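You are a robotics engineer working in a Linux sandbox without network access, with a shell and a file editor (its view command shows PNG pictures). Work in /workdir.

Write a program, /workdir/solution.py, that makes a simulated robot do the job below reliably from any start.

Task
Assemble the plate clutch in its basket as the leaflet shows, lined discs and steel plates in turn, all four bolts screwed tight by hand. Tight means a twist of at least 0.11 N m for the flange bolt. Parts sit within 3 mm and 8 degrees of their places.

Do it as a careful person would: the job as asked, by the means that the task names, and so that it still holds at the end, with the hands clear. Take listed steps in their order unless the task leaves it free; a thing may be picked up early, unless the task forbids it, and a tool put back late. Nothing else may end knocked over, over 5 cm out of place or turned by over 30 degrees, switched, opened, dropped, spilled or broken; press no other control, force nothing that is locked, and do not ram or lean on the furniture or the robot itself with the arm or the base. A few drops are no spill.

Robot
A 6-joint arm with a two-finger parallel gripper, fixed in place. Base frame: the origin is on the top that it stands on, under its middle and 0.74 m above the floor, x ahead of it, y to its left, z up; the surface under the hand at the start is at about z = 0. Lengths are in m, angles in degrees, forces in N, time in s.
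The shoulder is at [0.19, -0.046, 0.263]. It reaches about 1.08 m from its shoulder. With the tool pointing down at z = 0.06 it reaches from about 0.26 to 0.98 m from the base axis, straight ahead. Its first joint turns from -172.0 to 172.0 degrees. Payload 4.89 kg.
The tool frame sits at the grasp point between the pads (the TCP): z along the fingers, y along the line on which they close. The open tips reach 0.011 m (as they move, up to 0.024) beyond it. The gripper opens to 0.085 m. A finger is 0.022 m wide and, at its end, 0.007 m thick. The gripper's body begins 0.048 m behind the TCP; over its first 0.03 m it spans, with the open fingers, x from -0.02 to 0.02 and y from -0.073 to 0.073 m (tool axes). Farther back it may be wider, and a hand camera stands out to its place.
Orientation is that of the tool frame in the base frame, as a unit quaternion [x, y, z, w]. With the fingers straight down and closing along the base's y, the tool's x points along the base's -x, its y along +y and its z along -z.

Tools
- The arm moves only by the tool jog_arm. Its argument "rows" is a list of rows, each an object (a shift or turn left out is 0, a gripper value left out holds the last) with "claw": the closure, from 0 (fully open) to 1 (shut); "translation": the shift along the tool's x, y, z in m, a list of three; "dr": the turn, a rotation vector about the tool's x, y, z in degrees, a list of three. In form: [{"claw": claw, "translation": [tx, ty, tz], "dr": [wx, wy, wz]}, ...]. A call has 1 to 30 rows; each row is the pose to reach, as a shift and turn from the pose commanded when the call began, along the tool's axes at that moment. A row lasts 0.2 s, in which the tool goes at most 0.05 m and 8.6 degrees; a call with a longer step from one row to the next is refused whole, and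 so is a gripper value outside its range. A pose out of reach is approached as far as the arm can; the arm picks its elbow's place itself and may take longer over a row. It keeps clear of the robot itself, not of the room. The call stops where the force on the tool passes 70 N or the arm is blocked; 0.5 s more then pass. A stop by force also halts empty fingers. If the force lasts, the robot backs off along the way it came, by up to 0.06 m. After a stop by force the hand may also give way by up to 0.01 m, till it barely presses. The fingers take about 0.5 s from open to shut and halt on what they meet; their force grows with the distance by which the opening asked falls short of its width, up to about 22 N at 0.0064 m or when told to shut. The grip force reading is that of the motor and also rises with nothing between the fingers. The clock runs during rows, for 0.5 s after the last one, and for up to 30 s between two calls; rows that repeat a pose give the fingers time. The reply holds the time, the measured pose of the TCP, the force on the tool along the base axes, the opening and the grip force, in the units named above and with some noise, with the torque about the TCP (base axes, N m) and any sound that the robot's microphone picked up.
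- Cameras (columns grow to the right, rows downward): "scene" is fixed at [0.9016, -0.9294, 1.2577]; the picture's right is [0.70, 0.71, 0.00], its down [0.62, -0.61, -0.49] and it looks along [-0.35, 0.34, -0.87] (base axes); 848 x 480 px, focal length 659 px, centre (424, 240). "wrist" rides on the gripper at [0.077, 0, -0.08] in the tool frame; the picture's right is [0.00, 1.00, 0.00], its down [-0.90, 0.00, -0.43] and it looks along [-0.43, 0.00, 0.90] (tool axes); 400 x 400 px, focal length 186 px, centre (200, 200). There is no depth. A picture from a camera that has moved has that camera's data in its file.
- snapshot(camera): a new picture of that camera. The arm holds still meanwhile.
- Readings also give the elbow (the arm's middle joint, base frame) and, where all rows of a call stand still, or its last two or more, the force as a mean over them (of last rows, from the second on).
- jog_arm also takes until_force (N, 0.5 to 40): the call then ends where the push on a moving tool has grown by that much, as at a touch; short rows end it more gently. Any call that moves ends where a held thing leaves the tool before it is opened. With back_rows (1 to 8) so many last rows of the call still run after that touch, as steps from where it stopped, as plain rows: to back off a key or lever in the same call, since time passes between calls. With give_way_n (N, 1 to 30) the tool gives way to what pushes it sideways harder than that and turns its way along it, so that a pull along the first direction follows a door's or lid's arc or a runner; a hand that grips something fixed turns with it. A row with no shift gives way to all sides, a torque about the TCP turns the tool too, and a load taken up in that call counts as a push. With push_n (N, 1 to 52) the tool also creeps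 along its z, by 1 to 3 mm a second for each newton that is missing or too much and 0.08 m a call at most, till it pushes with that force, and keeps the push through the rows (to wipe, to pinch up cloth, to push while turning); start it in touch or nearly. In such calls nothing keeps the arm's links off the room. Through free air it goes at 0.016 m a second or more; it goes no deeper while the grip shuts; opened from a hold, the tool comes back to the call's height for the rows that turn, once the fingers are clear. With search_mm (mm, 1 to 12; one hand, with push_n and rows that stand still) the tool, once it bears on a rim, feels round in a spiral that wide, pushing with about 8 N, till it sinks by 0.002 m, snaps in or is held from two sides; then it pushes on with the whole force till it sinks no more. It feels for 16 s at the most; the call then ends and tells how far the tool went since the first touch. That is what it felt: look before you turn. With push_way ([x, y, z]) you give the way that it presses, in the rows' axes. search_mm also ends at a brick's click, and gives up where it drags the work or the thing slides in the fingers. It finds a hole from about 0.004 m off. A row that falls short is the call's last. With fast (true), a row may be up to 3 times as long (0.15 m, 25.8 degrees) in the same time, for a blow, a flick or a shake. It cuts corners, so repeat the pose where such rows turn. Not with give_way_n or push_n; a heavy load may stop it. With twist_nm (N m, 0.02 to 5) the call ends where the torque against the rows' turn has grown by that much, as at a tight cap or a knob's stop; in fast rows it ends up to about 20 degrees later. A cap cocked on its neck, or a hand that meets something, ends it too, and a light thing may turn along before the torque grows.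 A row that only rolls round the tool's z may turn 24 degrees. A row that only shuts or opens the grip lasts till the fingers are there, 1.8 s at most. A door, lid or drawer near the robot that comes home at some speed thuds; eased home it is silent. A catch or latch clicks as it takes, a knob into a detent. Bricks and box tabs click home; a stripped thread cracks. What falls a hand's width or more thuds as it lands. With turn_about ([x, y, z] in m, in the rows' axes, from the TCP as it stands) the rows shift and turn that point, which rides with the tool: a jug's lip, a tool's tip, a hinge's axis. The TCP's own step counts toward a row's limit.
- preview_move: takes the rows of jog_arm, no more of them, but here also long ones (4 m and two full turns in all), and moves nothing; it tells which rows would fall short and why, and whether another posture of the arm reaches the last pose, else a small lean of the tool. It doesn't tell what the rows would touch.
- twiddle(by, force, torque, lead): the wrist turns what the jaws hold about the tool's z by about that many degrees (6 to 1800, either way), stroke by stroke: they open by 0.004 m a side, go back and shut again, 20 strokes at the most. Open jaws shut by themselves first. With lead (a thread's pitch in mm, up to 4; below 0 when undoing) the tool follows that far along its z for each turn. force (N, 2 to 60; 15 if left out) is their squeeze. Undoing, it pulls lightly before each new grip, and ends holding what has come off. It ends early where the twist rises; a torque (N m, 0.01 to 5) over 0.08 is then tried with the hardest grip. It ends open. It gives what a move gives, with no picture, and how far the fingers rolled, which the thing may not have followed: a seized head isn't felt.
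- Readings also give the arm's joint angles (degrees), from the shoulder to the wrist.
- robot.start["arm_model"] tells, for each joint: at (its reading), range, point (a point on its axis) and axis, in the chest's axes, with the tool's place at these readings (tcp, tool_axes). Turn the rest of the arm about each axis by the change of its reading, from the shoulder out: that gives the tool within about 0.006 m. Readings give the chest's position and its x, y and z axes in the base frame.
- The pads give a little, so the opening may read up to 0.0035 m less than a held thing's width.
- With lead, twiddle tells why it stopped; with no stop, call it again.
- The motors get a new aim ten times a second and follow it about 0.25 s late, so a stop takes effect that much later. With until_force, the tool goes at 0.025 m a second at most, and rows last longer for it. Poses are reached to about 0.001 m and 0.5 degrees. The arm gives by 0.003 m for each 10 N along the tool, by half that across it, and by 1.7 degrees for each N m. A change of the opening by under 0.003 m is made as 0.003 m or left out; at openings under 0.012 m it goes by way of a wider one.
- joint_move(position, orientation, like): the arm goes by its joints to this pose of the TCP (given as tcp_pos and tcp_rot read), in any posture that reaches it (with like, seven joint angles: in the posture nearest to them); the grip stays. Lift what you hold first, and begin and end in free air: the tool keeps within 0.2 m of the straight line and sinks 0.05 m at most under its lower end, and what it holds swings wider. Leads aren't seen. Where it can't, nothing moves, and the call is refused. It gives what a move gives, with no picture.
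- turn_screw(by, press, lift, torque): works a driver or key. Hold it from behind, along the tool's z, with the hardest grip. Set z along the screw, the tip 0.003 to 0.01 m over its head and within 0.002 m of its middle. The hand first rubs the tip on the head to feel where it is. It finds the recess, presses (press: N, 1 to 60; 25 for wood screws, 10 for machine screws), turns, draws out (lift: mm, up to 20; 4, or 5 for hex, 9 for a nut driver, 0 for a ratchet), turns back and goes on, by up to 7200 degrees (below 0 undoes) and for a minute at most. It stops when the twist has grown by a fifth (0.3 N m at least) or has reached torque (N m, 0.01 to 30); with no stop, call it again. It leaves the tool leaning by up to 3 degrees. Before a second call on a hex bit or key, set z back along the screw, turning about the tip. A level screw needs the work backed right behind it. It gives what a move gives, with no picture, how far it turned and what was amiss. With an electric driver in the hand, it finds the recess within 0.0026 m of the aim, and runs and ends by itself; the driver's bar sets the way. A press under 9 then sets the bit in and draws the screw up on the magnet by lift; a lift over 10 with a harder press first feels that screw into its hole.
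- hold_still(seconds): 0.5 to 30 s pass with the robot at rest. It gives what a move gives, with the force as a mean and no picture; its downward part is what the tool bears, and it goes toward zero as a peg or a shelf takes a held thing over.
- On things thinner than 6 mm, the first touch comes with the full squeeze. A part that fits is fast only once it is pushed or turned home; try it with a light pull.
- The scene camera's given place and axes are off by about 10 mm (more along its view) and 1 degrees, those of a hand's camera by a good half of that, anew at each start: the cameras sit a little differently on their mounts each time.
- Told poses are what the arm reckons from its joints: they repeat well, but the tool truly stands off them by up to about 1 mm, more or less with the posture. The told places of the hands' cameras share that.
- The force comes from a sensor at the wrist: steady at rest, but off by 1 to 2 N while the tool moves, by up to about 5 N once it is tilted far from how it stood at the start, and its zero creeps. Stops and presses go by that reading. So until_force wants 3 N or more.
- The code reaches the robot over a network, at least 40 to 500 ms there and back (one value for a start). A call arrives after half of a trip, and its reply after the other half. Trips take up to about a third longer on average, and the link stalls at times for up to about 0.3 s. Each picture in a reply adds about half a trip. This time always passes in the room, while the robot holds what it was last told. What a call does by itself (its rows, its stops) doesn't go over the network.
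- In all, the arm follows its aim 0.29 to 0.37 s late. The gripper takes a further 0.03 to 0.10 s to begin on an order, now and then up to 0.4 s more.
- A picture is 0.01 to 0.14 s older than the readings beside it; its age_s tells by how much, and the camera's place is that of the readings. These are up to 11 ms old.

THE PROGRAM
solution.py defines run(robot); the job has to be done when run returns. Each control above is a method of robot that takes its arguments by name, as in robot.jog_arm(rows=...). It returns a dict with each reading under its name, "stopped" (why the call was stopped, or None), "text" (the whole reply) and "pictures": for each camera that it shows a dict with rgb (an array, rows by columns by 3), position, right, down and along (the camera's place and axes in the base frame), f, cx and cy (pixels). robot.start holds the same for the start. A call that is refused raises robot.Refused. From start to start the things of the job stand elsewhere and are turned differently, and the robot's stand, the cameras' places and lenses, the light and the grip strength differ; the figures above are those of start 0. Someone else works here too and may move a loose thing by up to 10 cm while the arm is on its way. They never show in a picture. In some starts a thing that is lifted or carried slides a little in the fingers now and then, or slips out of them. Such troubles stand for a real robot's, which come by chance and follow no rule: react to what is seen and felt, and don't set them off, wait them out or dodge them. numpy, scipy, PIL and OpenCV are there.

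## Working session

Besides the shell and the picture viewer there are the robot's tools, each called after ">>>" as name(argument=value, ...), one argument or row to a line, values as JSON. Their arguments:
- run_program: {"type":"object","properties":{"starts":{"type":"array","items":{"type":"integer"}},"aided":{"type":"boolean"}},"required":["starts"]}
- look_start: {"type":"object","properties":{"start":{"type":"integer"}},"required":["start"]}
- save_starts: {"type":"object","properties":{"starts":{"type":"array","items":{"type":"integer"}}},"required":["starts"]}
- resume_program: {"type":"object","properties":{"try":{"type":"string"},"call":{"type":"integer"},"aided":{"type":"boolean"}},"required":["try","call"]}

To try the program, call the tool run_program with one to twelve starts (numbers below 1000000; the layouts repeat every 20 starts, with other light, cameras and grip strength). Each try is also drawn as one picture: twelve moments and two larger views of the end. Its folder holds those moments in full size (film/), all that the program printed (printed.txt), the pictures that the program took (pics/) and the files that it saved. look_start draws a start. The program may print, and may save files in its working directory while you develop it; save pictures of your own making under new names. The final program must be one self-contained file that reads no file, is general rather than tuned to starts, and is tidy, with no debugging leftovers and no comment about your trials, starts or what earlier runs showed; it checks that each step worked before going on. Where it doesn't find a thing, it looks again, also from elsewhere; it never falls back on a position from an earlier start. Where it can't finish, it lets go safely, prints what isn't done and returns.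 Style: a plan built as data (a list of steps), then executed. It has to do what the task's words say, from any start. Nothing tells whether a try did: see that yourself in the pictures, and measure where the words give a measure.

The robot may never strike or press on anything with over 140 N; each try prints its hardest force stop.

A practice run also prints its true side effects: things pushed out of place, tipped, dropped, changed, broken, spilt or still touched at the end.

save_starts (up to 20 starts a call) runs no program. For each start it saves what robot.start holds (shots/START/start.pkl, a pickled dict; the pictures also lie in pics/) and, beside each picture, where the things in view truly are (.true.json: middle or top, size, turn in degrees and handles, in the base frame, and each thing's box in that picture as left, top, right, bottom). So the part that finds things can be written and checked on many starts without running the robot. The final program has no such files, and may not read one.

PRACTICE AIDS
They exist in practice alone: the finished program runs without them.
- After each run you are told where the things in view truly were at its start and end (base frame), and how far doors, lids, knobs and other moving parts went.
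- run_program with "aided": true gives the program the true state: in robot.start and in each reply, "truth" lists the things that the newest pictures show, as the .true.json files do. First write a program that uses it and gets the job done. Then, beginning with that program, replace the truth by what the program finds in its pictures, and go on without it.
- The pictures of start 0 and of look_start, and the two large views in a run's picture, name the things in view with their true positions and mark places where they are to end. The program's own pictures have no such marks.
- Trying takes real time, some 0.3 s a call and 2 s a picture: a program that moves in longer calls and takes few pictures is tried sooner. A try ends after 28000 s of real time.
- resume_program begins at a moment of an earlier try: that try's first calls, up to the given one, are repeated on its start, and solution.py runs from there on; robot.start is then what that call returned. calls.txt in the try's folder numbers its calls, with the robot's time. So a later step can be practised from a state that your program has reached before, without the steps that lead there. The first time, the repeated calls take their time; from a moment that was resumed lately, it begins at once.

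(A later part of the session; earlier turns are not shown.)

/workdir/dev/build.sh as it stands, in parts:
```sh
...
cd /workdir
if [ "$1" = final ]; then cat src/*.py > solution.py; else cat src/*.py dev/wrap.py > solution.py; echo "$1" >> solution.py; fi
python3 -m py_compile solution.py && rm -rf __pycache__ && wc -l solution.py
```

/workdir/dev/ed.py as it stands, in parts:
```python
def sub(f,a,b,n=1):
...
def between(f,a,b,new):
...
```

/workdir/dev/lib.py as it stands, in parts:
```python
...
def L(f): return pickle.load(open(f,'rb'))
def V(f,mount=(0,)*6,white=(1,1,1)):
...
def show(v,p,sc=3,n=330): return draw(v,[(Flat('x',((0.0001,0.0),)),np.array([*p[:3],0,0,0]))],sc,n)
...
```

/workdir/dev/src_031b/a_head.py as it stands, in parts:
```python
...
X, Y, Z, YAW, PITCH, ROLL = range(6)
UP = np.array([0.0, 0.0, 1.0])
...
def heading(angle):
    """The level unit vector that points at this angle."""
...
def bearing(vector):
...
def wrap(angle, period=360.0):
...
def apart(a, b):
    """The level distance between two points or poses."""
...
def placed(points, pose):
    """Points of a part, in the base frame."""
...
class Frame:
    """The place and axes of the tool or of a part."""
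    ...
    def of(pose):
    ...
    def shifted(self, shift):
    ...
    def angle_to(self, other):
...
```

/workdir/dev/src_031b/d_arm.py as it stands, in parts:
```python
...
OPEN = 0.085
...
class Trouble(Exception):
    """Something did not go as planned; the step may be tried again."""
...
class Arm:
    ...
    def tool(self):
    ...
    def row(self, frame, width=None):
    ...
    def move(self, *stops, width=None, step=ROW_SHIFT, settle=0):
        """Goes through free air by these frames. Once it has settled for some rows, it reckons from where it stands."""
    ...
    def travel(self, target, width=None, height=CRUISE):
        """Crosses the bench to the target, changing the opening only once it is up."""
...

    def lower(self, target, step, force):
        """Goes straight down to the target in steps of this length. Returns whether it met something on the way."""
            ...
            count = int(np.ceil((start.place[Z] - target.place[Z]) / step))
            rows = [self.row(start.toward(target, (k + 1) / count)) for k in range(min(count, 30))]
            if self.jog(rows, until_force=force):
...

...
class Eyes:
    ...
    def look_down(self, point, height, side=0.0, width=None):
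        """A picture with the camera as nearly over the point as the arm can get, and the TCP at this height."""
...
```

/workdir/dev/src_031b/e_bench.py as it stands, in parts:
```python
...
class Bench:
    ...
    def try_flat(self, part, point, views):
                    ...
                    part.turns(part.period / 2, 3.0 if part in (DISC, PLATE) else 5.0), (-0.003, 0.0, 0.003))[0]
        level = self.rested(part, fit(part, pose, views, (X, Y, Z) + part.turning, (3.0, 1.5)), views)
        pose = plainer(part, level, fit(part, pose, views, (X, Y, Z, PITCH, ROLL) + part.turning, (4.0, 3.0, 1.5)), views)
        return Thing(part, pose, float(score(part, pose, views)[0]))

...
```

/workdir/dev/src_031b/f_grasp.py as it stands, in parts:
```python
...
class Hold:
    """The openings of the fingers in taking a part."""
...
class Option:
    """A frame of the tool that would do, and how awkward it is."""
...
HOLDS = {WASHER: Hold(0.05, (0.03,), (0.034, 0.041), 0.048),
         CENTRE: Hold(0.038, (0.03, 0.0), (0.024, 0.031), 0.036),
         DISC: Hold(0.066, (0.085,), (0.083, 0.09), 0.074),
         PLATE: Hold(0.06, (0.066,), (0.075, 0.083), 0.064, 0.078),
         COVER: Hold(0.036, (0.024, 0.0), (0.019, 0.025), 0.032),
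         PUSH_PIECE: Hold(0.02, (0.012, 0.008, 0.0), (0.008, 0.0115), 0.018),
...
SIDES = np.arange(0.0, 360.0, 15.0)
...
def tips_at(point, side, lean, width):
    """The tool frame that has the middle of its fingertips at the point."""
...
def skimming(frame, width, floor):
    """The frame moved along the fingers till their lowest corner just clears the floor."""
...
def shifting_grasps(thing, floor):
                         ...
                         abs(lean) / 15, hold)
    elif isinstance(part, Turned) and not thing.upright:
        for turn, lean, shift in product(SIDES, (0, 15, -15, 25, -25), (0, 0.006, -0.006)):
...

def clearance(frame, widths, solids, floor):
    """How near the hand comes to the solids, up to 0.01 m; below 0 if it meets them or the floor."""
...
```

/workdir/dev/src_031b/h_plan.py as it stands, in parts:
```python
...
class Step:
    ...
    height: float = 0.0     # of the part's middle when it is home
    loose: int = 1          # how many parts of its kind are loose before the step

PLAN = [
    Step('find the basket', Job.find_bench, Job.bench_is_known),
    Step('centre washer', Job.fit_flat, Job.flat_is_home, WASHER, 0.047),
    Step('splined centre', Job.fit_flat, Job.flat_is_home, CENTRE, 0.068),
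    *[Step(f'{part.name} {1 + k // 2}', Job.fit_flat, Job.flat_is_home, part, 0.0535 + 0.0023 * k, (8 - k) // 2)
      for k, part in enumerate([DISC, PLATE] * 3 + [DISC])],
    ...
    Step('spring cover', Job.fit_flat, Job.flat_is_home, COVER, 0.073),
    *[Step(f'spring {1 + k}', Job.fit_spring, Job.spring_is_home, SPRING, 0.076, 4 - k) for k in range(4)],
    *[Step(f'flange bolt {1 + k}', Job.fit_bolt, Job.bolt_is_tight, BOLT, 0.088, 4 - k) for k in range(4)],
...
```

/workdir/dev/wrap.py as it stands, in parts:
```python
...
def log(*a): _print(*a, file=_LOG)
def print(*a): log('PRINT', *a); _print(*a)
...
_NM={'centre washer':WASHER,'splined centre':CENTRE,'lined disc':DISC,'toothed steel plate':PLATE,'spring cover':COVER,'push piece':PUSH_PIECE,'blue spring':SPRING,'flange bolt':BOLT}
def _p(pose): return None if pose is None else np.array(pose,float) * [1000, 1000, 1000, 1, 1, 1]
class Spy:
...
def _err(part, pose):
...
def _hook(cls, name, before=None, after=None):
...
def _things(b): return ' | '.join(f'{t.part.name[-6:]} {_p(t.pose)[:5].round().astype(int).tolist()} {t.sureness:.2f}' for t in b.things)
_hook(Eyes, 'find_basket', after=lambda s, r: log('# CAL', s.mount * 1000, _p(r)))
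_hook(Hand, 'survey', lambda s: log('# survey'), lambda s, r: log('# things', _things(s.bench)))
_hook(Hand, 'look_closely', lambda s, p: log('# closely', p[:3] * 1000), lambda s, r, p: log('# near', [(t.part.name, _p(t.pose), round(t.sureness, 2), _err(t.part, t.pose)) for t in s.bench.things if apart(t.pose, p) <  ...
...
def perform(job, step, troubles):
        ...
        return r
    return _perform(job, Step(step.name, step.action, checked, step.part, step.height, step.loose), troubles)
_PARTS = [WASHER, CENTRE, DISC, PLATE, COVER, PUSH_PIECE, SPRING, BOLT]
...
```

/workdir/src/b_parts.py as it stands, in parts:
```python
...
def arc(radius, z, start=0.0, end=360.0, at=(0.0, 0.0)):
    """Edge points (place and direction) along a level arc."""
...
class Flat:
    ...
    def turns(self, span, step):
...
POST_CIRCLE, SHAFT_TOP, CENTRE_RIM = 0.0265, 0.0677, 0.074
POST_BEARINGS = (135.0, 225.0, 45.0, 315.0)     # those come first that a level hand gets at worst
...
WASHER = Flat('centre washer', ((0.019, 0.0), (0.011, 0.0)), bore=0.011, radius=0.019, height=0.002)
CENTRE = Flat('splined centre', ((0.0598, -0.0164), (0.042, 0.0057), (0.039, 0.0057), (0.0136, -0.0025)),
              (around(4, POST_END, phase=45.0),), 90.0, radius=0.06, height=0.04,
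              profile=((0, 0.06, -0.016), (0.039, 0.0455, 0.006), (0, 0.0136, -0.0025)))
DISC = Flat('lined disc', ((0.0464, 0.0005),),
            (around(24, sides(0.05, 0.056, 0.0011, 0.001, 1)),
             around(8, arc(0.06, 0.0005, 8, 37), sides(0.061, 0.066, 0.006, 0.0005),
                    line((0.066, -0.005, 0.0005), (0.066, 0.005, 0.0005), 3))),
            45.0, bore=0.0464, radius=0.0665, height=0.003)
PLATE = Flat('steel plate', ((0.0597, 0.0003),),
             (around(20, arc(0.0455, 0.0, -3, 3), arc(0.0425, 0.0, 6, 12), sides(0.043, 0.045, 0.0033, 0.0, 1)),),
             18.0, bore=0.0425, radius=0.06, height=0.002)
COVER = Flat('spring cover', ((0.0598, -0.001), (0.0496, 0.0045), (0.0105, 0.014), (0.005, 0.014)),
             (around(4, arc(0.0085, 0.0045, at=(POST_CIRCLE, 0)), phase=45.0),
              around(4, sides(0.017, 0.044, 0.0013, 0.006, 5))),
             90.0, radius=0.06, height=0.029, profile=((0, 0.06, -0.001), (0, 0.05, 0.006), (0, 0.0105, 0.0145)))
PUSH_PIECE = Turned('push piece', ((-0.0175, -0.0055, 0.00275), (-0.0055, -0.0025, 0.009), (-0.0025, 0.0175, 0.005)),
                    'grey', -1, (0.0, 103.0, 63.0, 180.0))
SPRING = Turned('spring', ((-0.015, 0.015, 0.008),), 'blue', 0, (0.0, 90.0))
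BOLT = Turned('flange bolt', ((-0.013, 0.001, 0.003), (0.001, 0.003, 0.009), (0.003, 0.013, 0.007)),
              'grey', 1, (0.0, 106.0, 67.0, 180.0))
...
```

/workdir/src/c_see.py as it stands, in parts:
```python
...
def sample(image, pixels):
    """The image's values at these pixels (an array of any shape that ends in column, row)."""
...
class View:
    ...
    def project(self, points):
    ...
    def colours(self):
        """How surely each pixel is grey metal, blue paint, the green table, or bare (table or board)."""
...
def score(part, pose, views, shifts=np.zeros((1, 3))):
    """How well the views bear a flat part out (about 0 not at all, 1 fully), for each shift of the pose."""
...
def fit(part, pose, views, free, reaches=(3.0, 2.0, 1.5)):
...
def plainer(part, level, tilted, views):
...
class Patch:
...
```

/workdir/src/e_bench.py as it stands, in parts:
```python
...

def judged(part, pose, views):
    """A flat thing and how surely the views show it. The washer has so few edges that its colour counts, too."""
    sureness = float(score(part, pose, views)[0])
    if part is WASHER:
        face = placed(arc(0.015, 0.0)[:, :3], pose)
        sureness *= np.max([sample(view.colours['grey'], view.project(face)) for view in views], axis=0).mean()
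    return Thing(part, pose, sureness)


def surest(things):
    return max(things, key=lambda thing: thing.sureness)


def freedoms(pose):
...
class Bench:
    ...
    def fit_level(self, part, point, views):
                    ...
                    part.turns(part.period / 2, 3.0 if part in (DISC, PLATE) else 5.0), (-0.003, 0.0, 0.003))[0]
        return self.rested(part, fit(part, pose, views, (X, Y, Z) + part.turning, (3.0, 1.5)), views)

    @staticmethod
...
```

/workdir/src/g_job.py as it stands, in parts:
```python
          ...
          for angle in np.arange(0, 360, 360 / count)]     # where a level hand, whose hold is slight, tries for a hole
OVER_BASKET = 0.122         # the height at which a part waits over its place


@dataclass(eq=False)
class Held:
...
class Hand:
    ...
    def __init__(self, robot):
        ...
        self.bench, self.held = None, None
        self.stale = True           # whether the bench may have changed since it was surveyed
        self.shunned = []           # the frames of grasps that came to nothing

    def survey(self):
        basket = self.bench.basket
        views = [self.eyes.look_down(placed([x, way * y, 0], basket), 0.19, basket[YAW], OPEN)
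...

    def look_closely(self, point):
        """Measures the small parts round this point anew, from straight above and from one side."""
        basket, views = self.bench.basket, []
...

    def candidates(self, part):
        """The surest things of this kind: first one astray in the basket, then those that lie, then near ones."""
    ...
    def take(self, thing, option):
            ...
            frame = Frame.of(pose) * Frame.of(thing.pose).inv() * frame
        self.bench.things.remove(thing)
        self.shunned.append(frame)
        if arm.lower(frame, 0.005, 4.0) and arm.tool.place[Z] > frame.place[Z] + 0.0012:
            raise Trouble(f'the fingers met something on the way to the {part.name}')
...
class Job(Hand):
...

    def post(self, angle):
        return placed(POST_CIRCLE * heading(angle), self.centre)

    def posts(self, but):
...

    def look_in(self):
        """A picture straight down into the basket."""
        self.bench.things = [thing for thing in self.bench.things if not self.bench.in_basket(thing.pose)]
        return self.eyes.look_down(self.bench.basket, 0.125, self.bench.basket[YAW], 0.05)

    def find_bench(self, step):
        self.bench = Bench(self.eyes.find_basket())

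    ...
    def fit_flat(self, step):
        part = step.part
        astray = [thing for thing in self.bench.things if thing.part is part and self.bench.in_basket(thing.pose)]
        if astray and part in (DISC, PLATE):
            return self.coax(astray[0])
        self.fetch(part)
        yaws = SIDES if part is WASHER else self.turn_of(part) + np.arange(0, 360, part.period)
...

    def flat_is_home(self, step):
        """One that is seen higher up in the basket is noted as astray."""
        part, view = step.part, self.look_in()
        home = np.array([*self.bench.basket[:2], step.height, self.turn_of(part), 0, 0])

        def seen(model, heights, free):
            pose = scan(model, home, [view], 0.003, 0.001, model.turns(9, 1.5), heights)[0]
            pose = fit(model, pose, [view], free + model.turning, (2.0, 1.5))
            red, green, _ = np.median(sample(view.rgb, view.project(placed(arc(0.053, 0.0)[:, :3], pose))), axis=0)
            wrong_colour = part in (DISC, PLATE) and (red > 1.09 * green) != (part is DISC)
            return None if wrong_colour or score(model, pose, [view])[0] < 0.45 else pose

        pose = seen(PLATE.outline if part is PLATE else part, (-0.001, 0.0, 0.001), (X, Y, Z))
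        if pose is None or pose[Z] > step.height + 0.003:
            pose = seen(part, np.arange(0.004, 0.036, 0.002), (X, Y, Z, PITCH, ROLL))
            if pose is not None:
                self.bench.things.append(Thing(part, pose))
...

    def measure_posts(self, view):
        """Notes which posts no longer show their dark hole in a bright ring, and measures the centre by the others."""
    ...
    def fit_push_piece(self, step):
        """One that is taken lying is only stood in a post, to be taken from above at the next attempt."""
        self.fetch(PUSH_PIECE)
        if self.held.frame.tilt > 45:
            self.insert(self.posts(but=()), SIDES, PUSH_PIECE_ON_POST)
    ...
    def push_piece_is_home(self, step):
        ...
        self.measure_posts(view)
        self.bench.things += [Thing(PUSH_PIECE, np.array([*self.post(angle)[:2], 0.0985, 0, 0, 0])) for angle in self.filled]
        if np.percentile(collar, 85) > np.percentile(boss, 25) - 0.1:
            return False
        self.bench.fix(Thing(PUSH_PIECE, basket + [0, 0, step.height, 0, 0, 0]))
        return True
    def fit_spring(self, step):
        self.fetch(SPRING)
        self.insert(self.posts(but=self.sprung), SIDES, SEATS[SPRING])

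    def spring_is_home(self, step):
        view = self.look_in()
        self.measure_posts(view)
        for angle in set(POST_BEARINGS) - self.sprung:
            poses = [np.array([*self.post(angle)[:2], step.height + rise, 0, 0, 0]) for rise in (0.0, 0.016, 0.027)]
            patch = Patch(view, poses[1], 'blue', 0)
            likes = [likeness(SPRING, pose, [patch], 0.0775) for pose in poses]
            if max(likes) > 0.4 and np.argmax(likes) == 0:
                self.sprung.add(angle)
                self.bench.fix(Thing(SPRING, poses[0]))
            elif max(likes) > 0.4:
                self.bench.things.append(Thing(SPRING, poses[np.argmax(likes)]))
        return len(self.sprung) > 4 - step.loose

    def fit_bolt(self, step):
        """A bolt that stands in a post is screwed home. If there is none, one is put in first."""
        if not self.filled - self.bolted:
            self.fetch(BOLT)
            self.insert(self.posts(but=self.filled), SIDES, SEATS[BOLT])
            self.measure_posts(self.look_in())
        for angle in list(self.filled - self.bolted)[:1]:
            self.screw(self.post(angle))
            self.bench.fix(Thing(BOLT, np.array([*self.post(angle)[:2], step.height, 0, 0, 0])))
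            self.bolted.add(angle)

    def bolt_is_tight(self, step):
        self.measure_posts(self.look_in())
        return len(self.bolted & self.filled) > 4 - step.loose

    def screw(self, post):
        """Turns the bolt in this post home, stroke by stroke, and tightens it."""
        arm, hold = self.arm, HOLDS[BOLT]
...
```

```bash
cd /workdir; python3 - <<'E'
exec(open('dev/ed.py').read())
# ---- bench
between('e_bench.py','def judged(','def surest(','''def judged(part, pose, views):
    """A flat thing and how surely the views show it. Where its edges are not telling enough, its colour counts."""
    sureness = float(score(part, pose, views)[0])
    if part is WASHER:
        face = placed(arc(0.015, 0.0)[:, :3], pose)
        sureness *= float(np.max([sample(view.colours['grey'], view.project(face)) for view in views], axis=0).mean())
    elif part in (DISC, PLATE, PLATE.outline):
        red, green, _ = np.median(sample(views[0].rgb, views[0].project(placed(arc(0.053, 0.0)[:, :3], pose))), axis=0)
        sureness *= (red > 1.09 * green) == (part is DISC)
    return Thing(part, pose, sureness)


''')
sub('e_bench.py','''        return self.rested(part, fit(part, pose, views, (X, Y, Z) + part.turning, (3.0, 1.5)), views)
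''','''        level = self.rested(part, fit(part, pose, views, (X, Y, Z) + part.turning, (3.0, 1.5)), views)
        return plainer(part, level, fit(part, pose, views, (X, Y, Z, PITCH, ROLL) + part.turning, (4, 3, 1.5)), views)
''')
# ---- arm
between('d_arm.py','    def lower(','''            rows = [self.row(start.toward''','''    def lower(self, target, step, force, way=UP):
        """Comes down along this line to the target, in steps of this length. Returns whether it met something."""
        def above():
            return target.shifted(way * (self.aim.place[Z] - target.place[Z]) / way[Z])

        if apart(above().place, self.aim.place) > 0.0006 or target.angle_to(self.aim) > 1.0:
            self.move(above())
        while self.aim.place[Z] > target.place[Z] + 0.0003:
            start = above()
            count = int(np.ceil((start.place[Z] - target.place[Z]) / step))
''')
# ---- grasps
between('f_grasp.py','''    elif isinstance(part, Turned) and not thing.upright:''','''def clearance(''','''    elif part is WASHER and Frame.of(pose).tilt > 10:
        for side, lean in product(bearing(thing.axis) + np.array([0, 180]), (0, 12, -12)):
            frame = tips_at(pose[:3] - 0.004 * UP, side, lean, HOLDS[part].width)
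            yield Option(max(frame, skimming(frame, HOLDS[part].width, floor), key=lambda tool: tool.place[Z]),
                         abs(lean) / 15, HOLDS[part])
    elif isinstance(part, Turned) and not thing.upright:
        rises = np.arange(0.0, max(0.001, pose[Z] - floor + 0.002), 0.0032)
        for turn, lean, shift, rise in product(SIDES, (0, 15, -15, 25, -25), (0, 0.006, -0.006), rises):
            ahead, aside = heading(pose[YAW] + turn), heading(pose[YAW] + turn + 90.0)
            across = (placed(part.rims, pose) - pose[:3]) @ aside
            size = round(float(np.ptp(across)), 3)
            hold = Hold(size + 0.006, (size, 0.0), (0.005, size + 0.003), size + 0.007)
            frame = Frame.tool(pose[:3] + shift * ahead + (across.max() + across.min()) / 2 * aside, bearing(ahead), lean)
            yield Option(skimming(frame, hold.width, floor + rise),
                         abs(lean) / 15 + abs(shift) / 0.006 + abs(wrap(turn, 90.0)) / 15 + rise / 0.003, hold)


''')
# ---- handling
sub('g_job.py','''OVER_BASKET = 0.122         # the height at which a part waits over its place
''','''OVER_BASKET = 0.122         # the height at which a part waits over its place
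SURVEY = ((0.03, 0.2), (-0.3, -0.1, 0.1, 0.3))      # where the camera looks down from, in the board's axes
WIDE_SURVEY = ((0.02, 0.13, 0.24), (-0.4, -0.2, 0.0, 0.2, 0.4))
''')
between('g_job.py','''
    def survey(self):''','''    def look_closely(''','''        self.tidy = None            # a view into the basket as the last step left it

    def survey(self, xs, ys):
        basket = self.bench.basket
        views = [self.eyes.look_down(placed([x, y * (-1) ** k, 0], basket), 0.19, basket[YAW], OPEN)
                 for k, x in enumerate(xs) for y in ys]
        if self.bench.top is None:
            self.bench.map_table(views)
        self.bench.refresh(views)
        self.stale = False

    def look_in(self):
        """A picture straight down into the basket."""
        self.bench.things = [thing for thing in self.bench.things if not self.bench.in_basket(thing.pose)]
        return self.eyes.look_down(self.bench.basket, 0.125, self.bench.basket[YAW], 0.05)

    def search_basket(self, part):
        basket, view = self.bench.basket, self.look_in()
        if isinstance(part, Turned):
            return self.bench.find_dropped(part, view, self.tidy)
        return self.bench.find_astray(part, [view] + [self.eyes.look_down(placed([0.02, y, 0], basket), 0.14, basket[YAW])
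                                                      for y in (-0.05, 0.05)])

    def locate(self, part):
        """Looks for the loose parts of this kind, in more places for as long as one of them is missing."""
        if self.held:
            return
        if self.stale:
            self.survey(*SURVEY)
        if self.bench.missing(part):
            self.search_basket(part)
        if sum(thing.part is part for thing in self.bench.things) < self.bench.loose[part]:
            self.survey(*WIDE_SURVEY)

''')
sub('g_job.py','Measures the small parts round this point anew','Measures the parts round this point anew')
between('g_job.py','    def candidates(','''        self.stale = True
        if not self.bench.in_basket(pose):''','''    def astray(self, part):
        """The things of this kind that are in the basket without being home."""
        return [thing for thing in self.bench.things if thing.part is part and self.bench.in_basket(thing.pose)]

    def candidates(self, part):
        """What to take next: one that is astray, or else the surest of its kind, those that lie and near ones first."""
        bench = self.bench
        things = sorted((thing for thing in bench.things if thing.part is part), key=lambda thing: -thing.sureness)
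        return self.astray(part) or sorted(things[:bench.loose[part]],
                                           key=lambda thing: (thing.upright, apart(thing.pose, bench.basket)))

    def fetch(self, part):
        """Takes a loose part of this kind so that it can go straight to its place, shifting it first if need be."""
        bench = self.bench
        if self.held and self.held.failures > 1:
            self.lay_down()
        for _ in range(4):
            if self.held:
                return
            ways = (shifting_grasps, fitting_grasps) if self.astray(part) else (fitting_grasps, shifting_grasps)
            for thing in self.candidates(part)[:1]:
                missed = any(apart(thing.pose, frame.place) < 0.06 for frame in self.shunned)
                if not self.astray(part) and (missed or isinstance(part, Turned) and not thing.upright):
                    self.look_closely(thing.pose)
            things = self.candidates(part)
            for grasps, thing in product(ways, things):
                option = self.choose(grasps(thing, bench.under(thing)), floor=bench.under(thing), without=thing)
                if option:
                    self.take(thing, option)
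                    if grasps is shifting_grasps:
                        self.lay_down()
                    break
            else:
                self.stale = True
                raise Trouble(f'no {part.name} is within reach' if things else f'no {part.name} is to be seen')
        if not self.held:
            raise Trouble(f'the {part.name} cannot be laid where it is easy to take')

    def take(self, thing, option):
        arm, part, hold, pose, frame = self.arm, thing.part, option.hold, thing.pose, option.frame
        way = -frame.axes.apply(UP) if part in (CENTRE, COVER) else UP
        arm.travel(frame.shifted(HOVER * way), hold.before)
        self.shunned.append(frame)
''')
sub('g_job.py','''        self.bench.things.remove(thing)
        self.shunned.append(frame)
        if arm.lower(frame, 0.005, 4.0) and''','''        self.bench.things.remove(thing)
        if arm.lower(frame, 0.005, 4.0, way) and''')
# ---- job
between('g_job.py','''    def look_in(self):
        """A picture straight down into the basket."""
        self.bench.things = [thing for thing in self.bench.things if not self.bench.in_basket(thing.pose)]
        return self.eyes.look_down(self.bench.basket, 0.125, self.bench.basket[YAW], 0.05)

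    def find_bench''','''(self, step):
        self.bench = Bench''','''    def accept(self, part, pose, view):
        """Notes a part as home, and how the basket looks with it."""
        self.bench.fix(Thing(part, pose))
        self.tidy = view

    def find_bench''')
between('g_job.py','''        astray = [thing for thing in self.bench.things if thing.part is part and self.bench.in_basket(thing.pose)]
''','''        self.fetch(part)''','''        self.locate(part)
        if part in (DISC, PLATE) and self.astray(part):
            return self.coax(self.astray(part)[0])
''')
between('g_job.py','''    def flat_is_home(''','''    def measure_posts(''','''    def flat_is_home(self, step):
        """It is seen on the basket's axis at its height. A plate's teeth are hidden there."""
        part, view = step.part, self.look_in()
        model = part.outline if part is PLATE else part
        home = np.array([*self.bench.basket[:2], step.height, self.turn_of(part), 0, 0])
        pose = scan(model, home, [view], 0.003, 0.001, model.turns(9, 1.5), (-0.001, 0.0, 0.001))[0]
        pose = fit(model, pose, [view], (X, Y, Z) + model.turning, (2.0, 1.5))
        if judged(model, pose, [view]).sureness < 0.45 or pose[Z] > step.height + 0.003:
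            return False
        if part is CENTRE:
            home = self.centre = np.array([*pose[:2], step.height, pose[YAW], 0, 0])
        self.measure_posts(view)
        self.accept(part, home, view)
        return True

''')
sub('g_job.py','''        self.fetch(PUSH_PIECE)
''','''        self.locate(PUSH_PIECE)
        self.fetch(PUSH_PIECE)
''')
sub('g_job.py','''self.bench.fix(Thing(PUSH_PIECE, basket + [0, 0, step.height, 0, 0, 0]))''','''self.accept(PUSH_PIECE, basket + [0, 0, step.height, 0, 0, 0], view)''')
sub('g_job.py','''        self.fetch(SPRING)
''','''        self.locate(SPRING)
        self.fetch(SPRING)
''')
between('g_job.py','''    def spring_is_home(''','''    def screw(''','''    def spring_is_home(self, step):
        """It is seen right down in its pocket, with the end of the post in its middle."""
        view = self.look_in()
        self.measure_posts(view)
        for angle in set(POST_BEARINGS) - self.sprung - self.filled:
            poses = [self.post(angle, step.height + rise) for rise in (0.0, 0.016, 0.027)]
            patch = Patch(view, poses[1], 'blue', 0)
            likes = [likeness(SPRING, pose, [patch], 0.0775) for pose in poses]
            if likes[0] >= max(0.4, *likes):
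                self.sprung.add(angle)
                self.accept(SPRING, poses[0], view)
        return len(self.sprung) >= step.count

    def fit_bolt(self, step):
        """A bolt that stands in a post is screwed home. If there is none, one is put in first."""
        self.locate(BOLT)
        if any(not thing.upright for thing in self.astray(BOLT)) or not self.filled - self.bolted:
            self.fetch(BOLT)
            self.insert(self.posts(but=self.bolted), SIDES, SEATS[BOLT])
            self.measure_posts(self.look_in())
        for angle in list(self.filled - self.bolted)[:1]:
            self.screw(self.post(angle))
            self.bolted.add(angle)
            self.accept(BOLT, self.post(angle, step.height), self.look_in())

    def bolt_is_tight(self, step):
        """It was felt to be tight, and it is seen in its post."""
        self.measure_posts(self.look_in())
        return len(self.bolted & self.filled) >= step.count

''')
sub('g_job.py','''    def post(self, angle):
        return placed(POST_CIRCLE * heading(angle), self.centre)
''','''    def post(self, angle, z=0.0):
        """The pose of a part that stands on the axis of this post."""
        return np.array([*placed(POST_CIRCLE * heading(angle), self.centre)[:2], z, 0, 0, 0])
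''')
sub('g_job.py','''[Thing(PUSH_PIECE, np.array([*self.post(angle)[:2], 0.0985, 0, 0, 0])) for angle''','''[Thing(PUSH_PIECE, self.post(angle, 0.0985)) for angle''')
sub('h_plan.py','''    loose: int = 1          # how many parts of its kind are loose before the step''','''    count: int = 1          # how many parts of its kind are home after the step''')
sub('h_plan.py','0.0535 + 0.0023 * k, (8 - k) // 2)','0.0535 + 0.0023 * k, 1 + k // 2)')
sub('h_plan.py',', 4 - k) for k in range(4)]',', 1 + k) for k in range(4)]',2)
sub('dev/wrap.py','step.height, step.loose)','step.height, step.count)')
sub('dev/wrap.py',"_hook(Hand, 'survey', lambda s: log('# survey'), lambda s, r: log('# things', _things(s.bench)))","_hook(Hand, 'survey', lambda s, xs, ys: log('# survey', len(xs)), lambda s, r, *a: log('# things', _things(s.bench)))\n_hook(Hand, 'search_basket', lambda s, p: log('# search basket'), lambda s, r, p: log('# astray', [(_p(t.pose), round(t.sureness, 2), _err(p, t.pose)) for t in s.astray(p)], [(t['centre'], t['tilt']) for t in Spy.truth or [] if _NM.get(t['name']) is p and s.bench.in_basket(t['centre'])]))")
E
cat > dev/t12.py <<'E'
# every look_in view of a run: searches for things that are not there, and changes between successive views
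from lib import *
import re,time
def looks(d):
    Ls=open(f'runs/{d}/log.txt').read().split('\n'); out=[]; step=-1; S=L(f'runs/{d}/state01.pkl')
    for l in Ls:
        if l.startswith('#### STEP'): step+=1
        if l.endswith('SNAP') and step>0:
            v=V(f'runs/{d}/p{int(l.split()[0]):03d}.pkl',S['mount'],S['white'])
            if apart(v.position,S['basket'])<0.012 and abs(v.hand[0].place[Z]-0.125)<0.003 and abs(v.hand[1]-0.05)<0.004: out.append((step,v))
    return S,out
if __name__=='__main__':
  for d in sys.argv[1:]:
    S,ls=looks(d); b=Bench(S['basket']); done=0; out=[]; tidy=None
    for i,(step,v) in enumerate(ls):
        part=PLAN[step].part; last=i+1==len(ls) or ls[i+1][0]!=step
        if isinstance(part,Turned):
            b.things=[]; old=Bench.try_small; got=[]
            def ts(s,*a): got.append(old(s,*a)); return got[-1]
            Bench.try_small=ts; b.find_dropped(part,v,tidy); Bench.try_small=old
            out.append(f"{step}{'*' if last else ''}:"+','.join(f"r{1000*apart(t.pose,b.basket):.0f} z{t.pose[Z]*1000:.0f} p{t.pose[PITCH]:.0f} s{t.sureness:.2f}" for t in got))
            if d==sys.argv[1] and step in(10,13,17): cv2.imwrite(f'v/c{step}{int(last)}.png',np.hstack([show(v,b.basket+[0,0,.08,0,0,0],2,420),cv2.getRectSubPix(cv2.resize((np.dstack([v.colours['changed']]*3)*255).astype(np.uint8),None,fx=2,fy=2),(420,420),tuple(map(float,v.project(b.basket[:3]+[0,0,.08])*2)))]))
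        if last:
            tidy=v
            if isinstance(part,Flat):
                b.fix(Thing(part,b.basket+[0,0,PLAN[step].height,0,0,0]))
                model=part.outline if part is PLATE else part
    print(d[-3:],*out,sep=' | ')
E
python3 dev/t12.py 031_start125 031_start129 031_start131 031_start136 031_start137 031_start124; python3 -c "
import cv2,numpy as np
cv2.imwrite('v/e.png',np.vstack([np.hstack([cv2.imread(f'v/c{n}.png') for n in r]) for r in ((101,131),(170,171))]))"
```

```text
125 | 10:r40 z83 p103 s0.51,r27 z99 p63 s0.53,r27 z83 p103 s0.44,r49 z92 p63 s0.49,r25 z84 p63 s0.51,r2 z76 p103 s0.42,r57 z78 p103 s0.47,r29 z98 p103 s0.47,r38 z84 p103 s0.41 | 10*:r35 z70 p0 s0.39,r4 z85 p180 s0.85 | 12*:r17 z104 p0 s0.80 | 13*:r21 z104 p0 s0.76,r24 z94 p0 s0.29 | 14*:r22 z94 p0 s0.76,r21 z94 p0 s0.49,r23 z94 p0 s0.38 | 15*:r26 z94 p0 s0.83 | 16:r25 z92 p180 s0.81,r23 z92 p180 s0.81,r19 z90 p106 s0.51,r79 z32 p106 s0.49 | 16*:r25 z92 p180 s0.65,r23 z92 p180 s0.56,r20 z99 p106 s0.62,r20 z89 p106 s0.52 | 17:r104 z20 p67 s0.49,r25 z92 p180 s0.81,r24 z92 p180 s0.78,r92 z32 p106 s0.53,r32 z97 p67 s0.68,r61 z77 p67 s0.52 | 17*:r25 z92 p180 s0.61,r27 z92 p0 s0.86 | 18:r22 z102 p0 s0.87,r25 z92 p180 s0.77 | 18*:r23 z92 p0 s0.86,r25 z92 p180 s0.85,r10 z87 p67 s0.51,r21 z86 p67 s0.30,r59 z79 p106 s0.35 | 19:r25 z99 p106 s0.45 | 19*:r24 z102 p180 s0.81,r17 z92 p180 s0.29
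129 | 10*:r36 z62 p63 s0.45,r2 z85 p180 s0.81 | 12*:r23 z94 p0 s0.73 | 13*:r22 z94 p0 s0.49,r21 z94 p0 s0.41,r25 z94 p0 s0.61,r23 z94 p0 s0.74 | 14*:r18 z104 p0 s0.74,r20 z94 p0 s0.54,r24 z94 p0 s0.67,r23 z94 p0 s0.60 | 15*:r20 z94 p0 s0.75,r101 z20 p90 s0.48 | 16:r23 z92 p180 s0.44,r24 z92 p180 s0.51,r24 z92 p180 s0.55,r26 z92 p180 s0.44 | 16:r23 z92 p180 s0.46,r26 z92 p180 s0.61 | 16:r20 z101 p106 s0.57,r24 z92 p180 s0.77,r25 z92 p0 s0.81 | 16*:r21 z91 p106 s0.53,r25 z92 p180 s0.54,r25 z92 p0 s0.80,r84 z32 p106 s0.45 | 17*:r25 z92 p180 s0.51,r27 z92 p0 s0.90,r25 z92 p180 s0.45 | 18:r24 z92 p180 s0.64,r21 z92 p180 s0.26,r30 z97 p67 s0.78 | 18*:r64 z79 p106 s0.62,r24 z92 p180 s0.77,r68 z77 p67 s0.55,r23 z92 p180 s0.28,r31 z97 p67 s0.71 | 19: | 19: | 19:r98 z22 p106 s0.52,r23 z102 p0 s0.87,r100 z22 p106 s0.51 | 19*:r24 z92 p0 s0.90
131 | 10*:r31 z99 p63 s0.55,r46 z83 p103 s0.46,r33 z61 p103 s0.45,r2 z85 p180 s0.72,r50 z92 p103 s0.47,r42 z61 p104 s0.49,r41 z62 p63 s0.49,r52 z91 p103 s0.45 | 12*:r98 z20 p90 s0.46,r24 z94 p0 s0.39,r22 z94 p0 s0.49,r21 z104 p0 s0.77 | 13:r81 z30 p90 s0.42,r22 z94 p0 s0.58,r22 z94 p0 s0.61,r23 z94 p0 s0.43,r22 z94 p0 s0.49 | 13*:r19 z104 p0 s0.78,r106 z20 p90 s0.36 | 14*:r22 z94 p0 s0.48,r22 z94 p0 s0.51,r22 z94 p0 s0.51,r24 z94 p0 s0.51,r25 z94 p0 s0.81 | 15*:r53 z90 p90 s0.53,r22 z94 p0 s0.64 | 16:r29 z87 p67 s0.40,r20 z99 p106 s0.62,r27 z97 p67 s0.64,r2 z98 p106 s0.43,r30 z97 p67 s0.75,r20 z99 p106 s0.63,r60 z80 p68 s0.46 | 16*:r54 z92 p106 s0.55,r23 z102 p180 s0.77,r24 z92 p0 s0.76,r9 z98 p106 s0.48,r23 z102 p0 s0.83,r24 z102 p180 s0.82 | 17:r80 z32 p106 s0.41,r24 z92 p180 s0.58,r25 z92 p180 s0.53,r17 z96 p67 s0.44,r66 z90 p68 s0.49 | 17*:r24 z92 p180 s0.56,r23 z92 p180 s0.39,r30 z97 p67 s0.75 | 18:r61 z91 p106 s0.53,r20 z99 p106 s0.72,r24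 z92 p180 s0.73 | 18*:r18 z99 p106 s0.77,r24 z92 p180 s0.84,r4 z98 p106 s0.50,r24 z92 p180 s0.40,r15 z87 p68 s0.39,r82 z32 p106 s0.29 | 19:r29 z96 p67 s0.75,r14 z98 p106 s0.48 | 19*:r20 z100 p106 s0.61,r15 z86 p68 s0.38
136 | 10*:r2 z85 p180 s0.70 | 12*:r21 z94 p0 s0.53,r22 z94 p0 s0.40,r91 z37 p0 s0.38,r24 z104 p0 s0.75,r23 z94 p0 s0.46 | 13*:r21 z94 p0 s0.63,r19 z94 p0 s0.70,r16 z97 p90 s0.72,r58 z76 p90 s0.17,r23 z94 p0 s0.76,r51 z80 p90 s0.26 | 14*:r23 z94 p0 s0.69,r23 z94 p0 s0.48,r21 z94 p0 s0.59,r23 z94 p0 s0.63,r78 z30 p90 s0.42 | 15*:r19 z98 p91 s0.65,r77 z37 p0 s0.38,r22 z94 p0 s0.62,r28 z87 p90 s0.37,r24 z94 p0 s0.57,r65 z90 p90 s0.58,r54 z89 p90 s0.48 | 16:r23 z92 p0 s0.85,r24 z92 p0 s0.83,r4 z92 p180 s0.40,r56 z79 p105 s0.21,r24 z102 p0 s0.86,r24 z102 p180 s0.78 | 16*:r24 z92 p180 s0.82,r24 z92 p0 s0.85,r100 z22 p106 s0.47,r10 z98 p106 s0.43,r68 z79 p106 s0.50,r25 z92 p0 s0.85,r26 z92 p180 s0.73 | 17:r24 z92 p180 s0.78,r25 z92 p180 s0.64,r66 z89 p68 s0.66,r30 z99 p106 s0.71 | 17*:r25 z92 p180 s0.82,r24 z92 p180 s0.85,r14 z99 p106 s0.54,r20 z89 p106 s0.36 | 18:r67 z82 p107 s0.38,r22 z102 p0 s0.86,r20 z89 p106 s0.77,r15 z92 p180 s0.39,r88 z32 p106 s0.40,r20 z92 p180 s0.28 | 18*:r35 z86 p67 s0.46,r22 z92 p0 s0.89,r24 z92 p0 s0.89,r5 z92 p180 s0.50,r56 z77 p67 s0.30,r19 z87 p68 s0.43,r18 z87 p68 s0.32 | 19:r24 z92 p180 s0.75,r19 z89 p106 s0.38,r43 z82 p106 s0.38 | 19:r23 z102 p0 s0.84,r15 z89 p106 s0.58 | 19*:r21 z91 p106 s0.53,r13 z86 p68 s0.45,r109 z20 p67 s0.55,r21 z87 p67 s0.44,r85 z32 p106 s0.41,r56 z92 p106 s0.58,r65 z89 p67 s0.59
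137 | 10*:r30 z70 p0 s0.45,r49 z61 p103 s0.33,r34 z60 p103 s0.47,r2 z85 p180 s0.69,r47 z61 p103 s0.42,r34 z61 p103 s0.39,r48 z61 p103 s0.42,r42 z77 p103 s0.41 | 12*:r22 z94 p0 s0.47,r22 z94 p0 s0.39,r97 z20 p90 s0.44,r23 z94 p0 s0.73,r22 z94 p0 s0.51 | 13*:r20 z94 p0 s0.78,r22 z94 p0 s0.47,r22 z94 p0 s0.41 | 14*:r23 z94 p0 s0.59,r23 z94 p0 s0.42,r67 z76 p90 s0.48,r104 z20 p90 s0.36,r20 z104 p0 s0.68,r22 z94 p0 s0.49 | 15*:r22 z94 p0 s0.56,r18 z104 p0 s0.85,r23 z94 p0 s0.59,r22 z94 p0 s0.59 | 16:r24 z92 p180 s0.65,r25 z92 p180 s0.61,r66 z89 p67 s0.62,r26 z92 p0 s0.86,r24 z92 p180 s0.49 | 16*:r24 z92 p180 s0.82,r25 z92 p180 s0.80,r65 z91 p106 s0.63,r25 z92 p0 s0.89,r26 z92 p180 s0.76 | 17:r24 z92 p180 s0.77,r25 z92 p180 s0.80,r31 z97 p66 s0.67 | 17*:r23 z92 p0 s0.72,r23 z102 p180 s0.71,r31 z98 p67 s0.62 | 18:r26 z92 p0 s0.87,r24 z92 p180 s0.60 | 18*:r24 z92 p0 s0.91,r25 z92 p180 s0.79 | 19:r65 z79 p106 s0.45 | 19*:r25 z92 p0 s0.89
124 | 10*:r2 z85 p180 s0.86 | 12*:r20 z104 p0 s0.79,r19 z94 p0 s0.31 | 13*:r22 z94 p0 s0.46,r21 z94 p0 s0.41,r23 z94 p0 s0.44,r25 z94 p0 s0.87 | 14:r21 z94 p0 s0.44,r23 z94 p0 s0.36,r23 z94 p0 s0.50 | 14*:r22 z94 p0 s0.30,r22 z94 p0 s0.42 | 15:r23 z94 p0 s0.40,r23 z94 p0 s0.57,r99 z20 p90 s0.52,r23 z94 p0 s0.50,r22 z94 p0 s0.55 | 15:r22 z94 p0 s0.47,r24 z94 p0 s0.52 | 15:r22 z94 p0 s0.38,r24 z94 p0 s0.36 | 15:r99 z20 p90 s0.50,r22 z94 p0 s0.48,r24 z94 p0 s0.43,r100 z20 p90 s0.47 | 15*:r58 z77 p90 s0.53,r94 z30 p90 s0.48,r19 z94 p0 s0.32,r23 z94 p0 s0.38,r24 z94 p0 s0.51
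```

View /workdir/v/e.png

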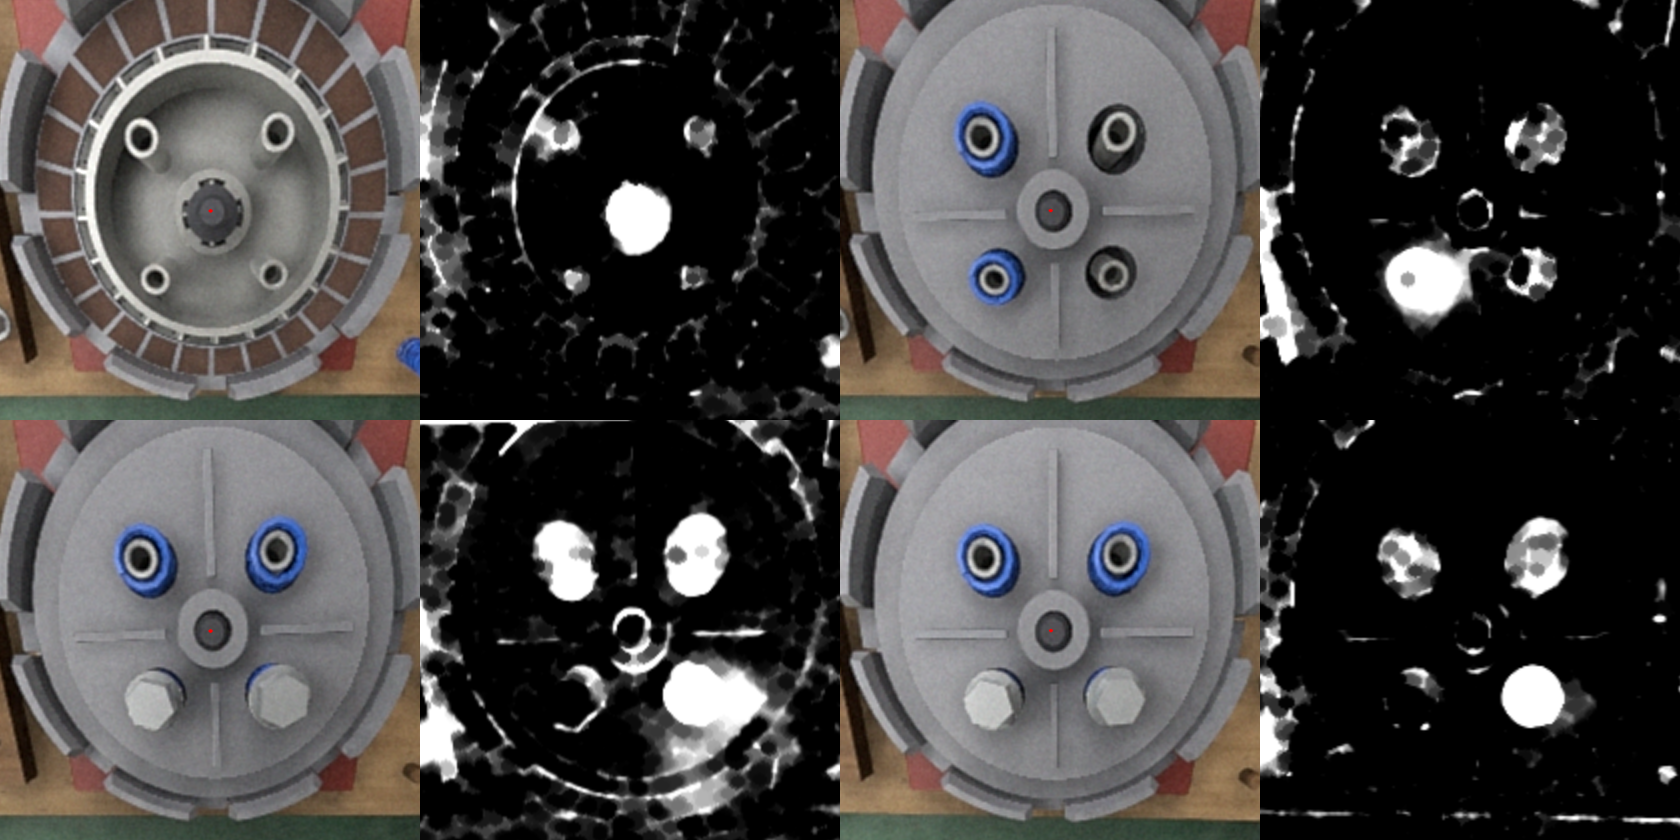

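```bash
cd /workdir; grep '# check' runs/031_start125/log.txt | tail -5 | cut -c1-250; cat > dev/t13.py <<'E'
from t12 import *
ims=[]
for d in '031_start125 031_start129 031_start131 031_start133 031_start136 031_start137'.split():
    S,ls=looks(d); v=[v for s,v in ls if s==17][-1]; B=S['basket']
    face=sample(v.tones,v.project(placed(arc(0.043,0.0775)[:,:3],B))); m=np.median(face,0)
    print(d,'cover',m.round(3),'sd',face.std(0).round(3))
    t=cv2.GaussianBlur(v.tones,(0,0),0.8)-m
    c=tuple(map(float,v.project(B[:3]+[0,0,.08])))
    row=[cv2.getRectSubPix(np.asarray(v.picture['rgb'])[:,:,::-1].copy(),(260,260),c)]
    for k,g in ((0,400),(1,1500),(2,3000)): row.append(cv2.getRectSubPix(np.dstack([np.clip(128+g*t[...,k],0,255).astype(np.uint8)]*3),(260,260),c))
    ims.append(np.vstack(row))
cv2.imwrite('v/e.png',np.hstack(ims))
E
python3 dev/t13.py
```

```text
# check True [([0.327, -0.397, 0.076], 0), ([0.366, -0.434, 0.076], 0), ([0.328, -0.435, 0.076], 0), ([0.365, -0.396, 0.076], 0)] []
# check True [] []
# check True [] []
# check True [] []
# check True [([0.365, -0.435, 0.088], 0)] []
031_start125 cover [ 5.097 -0.002 -0.004] sd [0.131 0.007 0.006]
031_start129 cover [ 5.065 -0.014 -0.004] sd [0.14  0.008 0.003]
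031_start131 cover [4.949 0.001 0.   ] sd [0.149 0.008 0.004]Traceback (most recent call last):
  File "/workdir/dev/t13.py", line 4, in <module>
    S,ls=looks(d); v=[v for s,v in ls if s==17][-1]; B=S['basket']
                     ~~~~~~~~~~~~~~~~~~~~~~~~~~^^^^
IndexError: list index out of range
```

View /workdir/v/e.png

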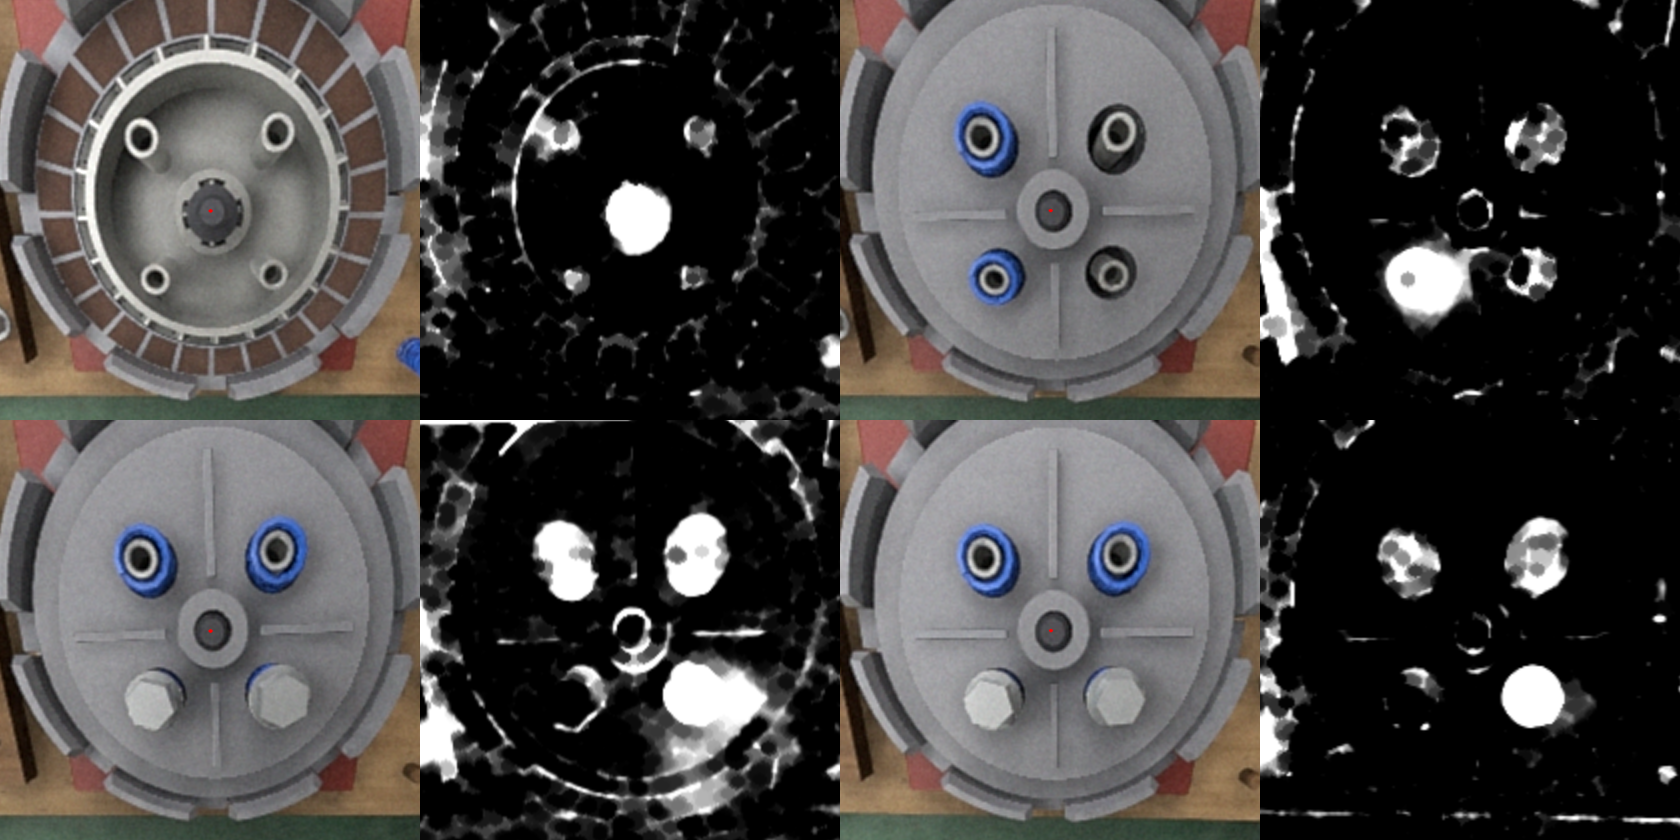

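```bash
cd /workdir; sed -i 's/ 031_start133//' dev/t13.py; python3 dev/t13.py
```

```text
031_start125 cover [ 5.097 -0.002 -0.004] sd [0.131 0.007 0.006]
031_start129 cover [ 5.065 -0.014 -0.004] sd [0.14  0.008 0.003]
031_start131 cover [4.949 0.001 0.   ] sd [0.149 0.008 0.004]
031_start136 cover [ 5.105  0.007 -0.001] sd [0.146 0.025 0.002]
031_start137 cover [ 4.806 -0.002  0.001] sd [0.176 0.023 0.006]
```

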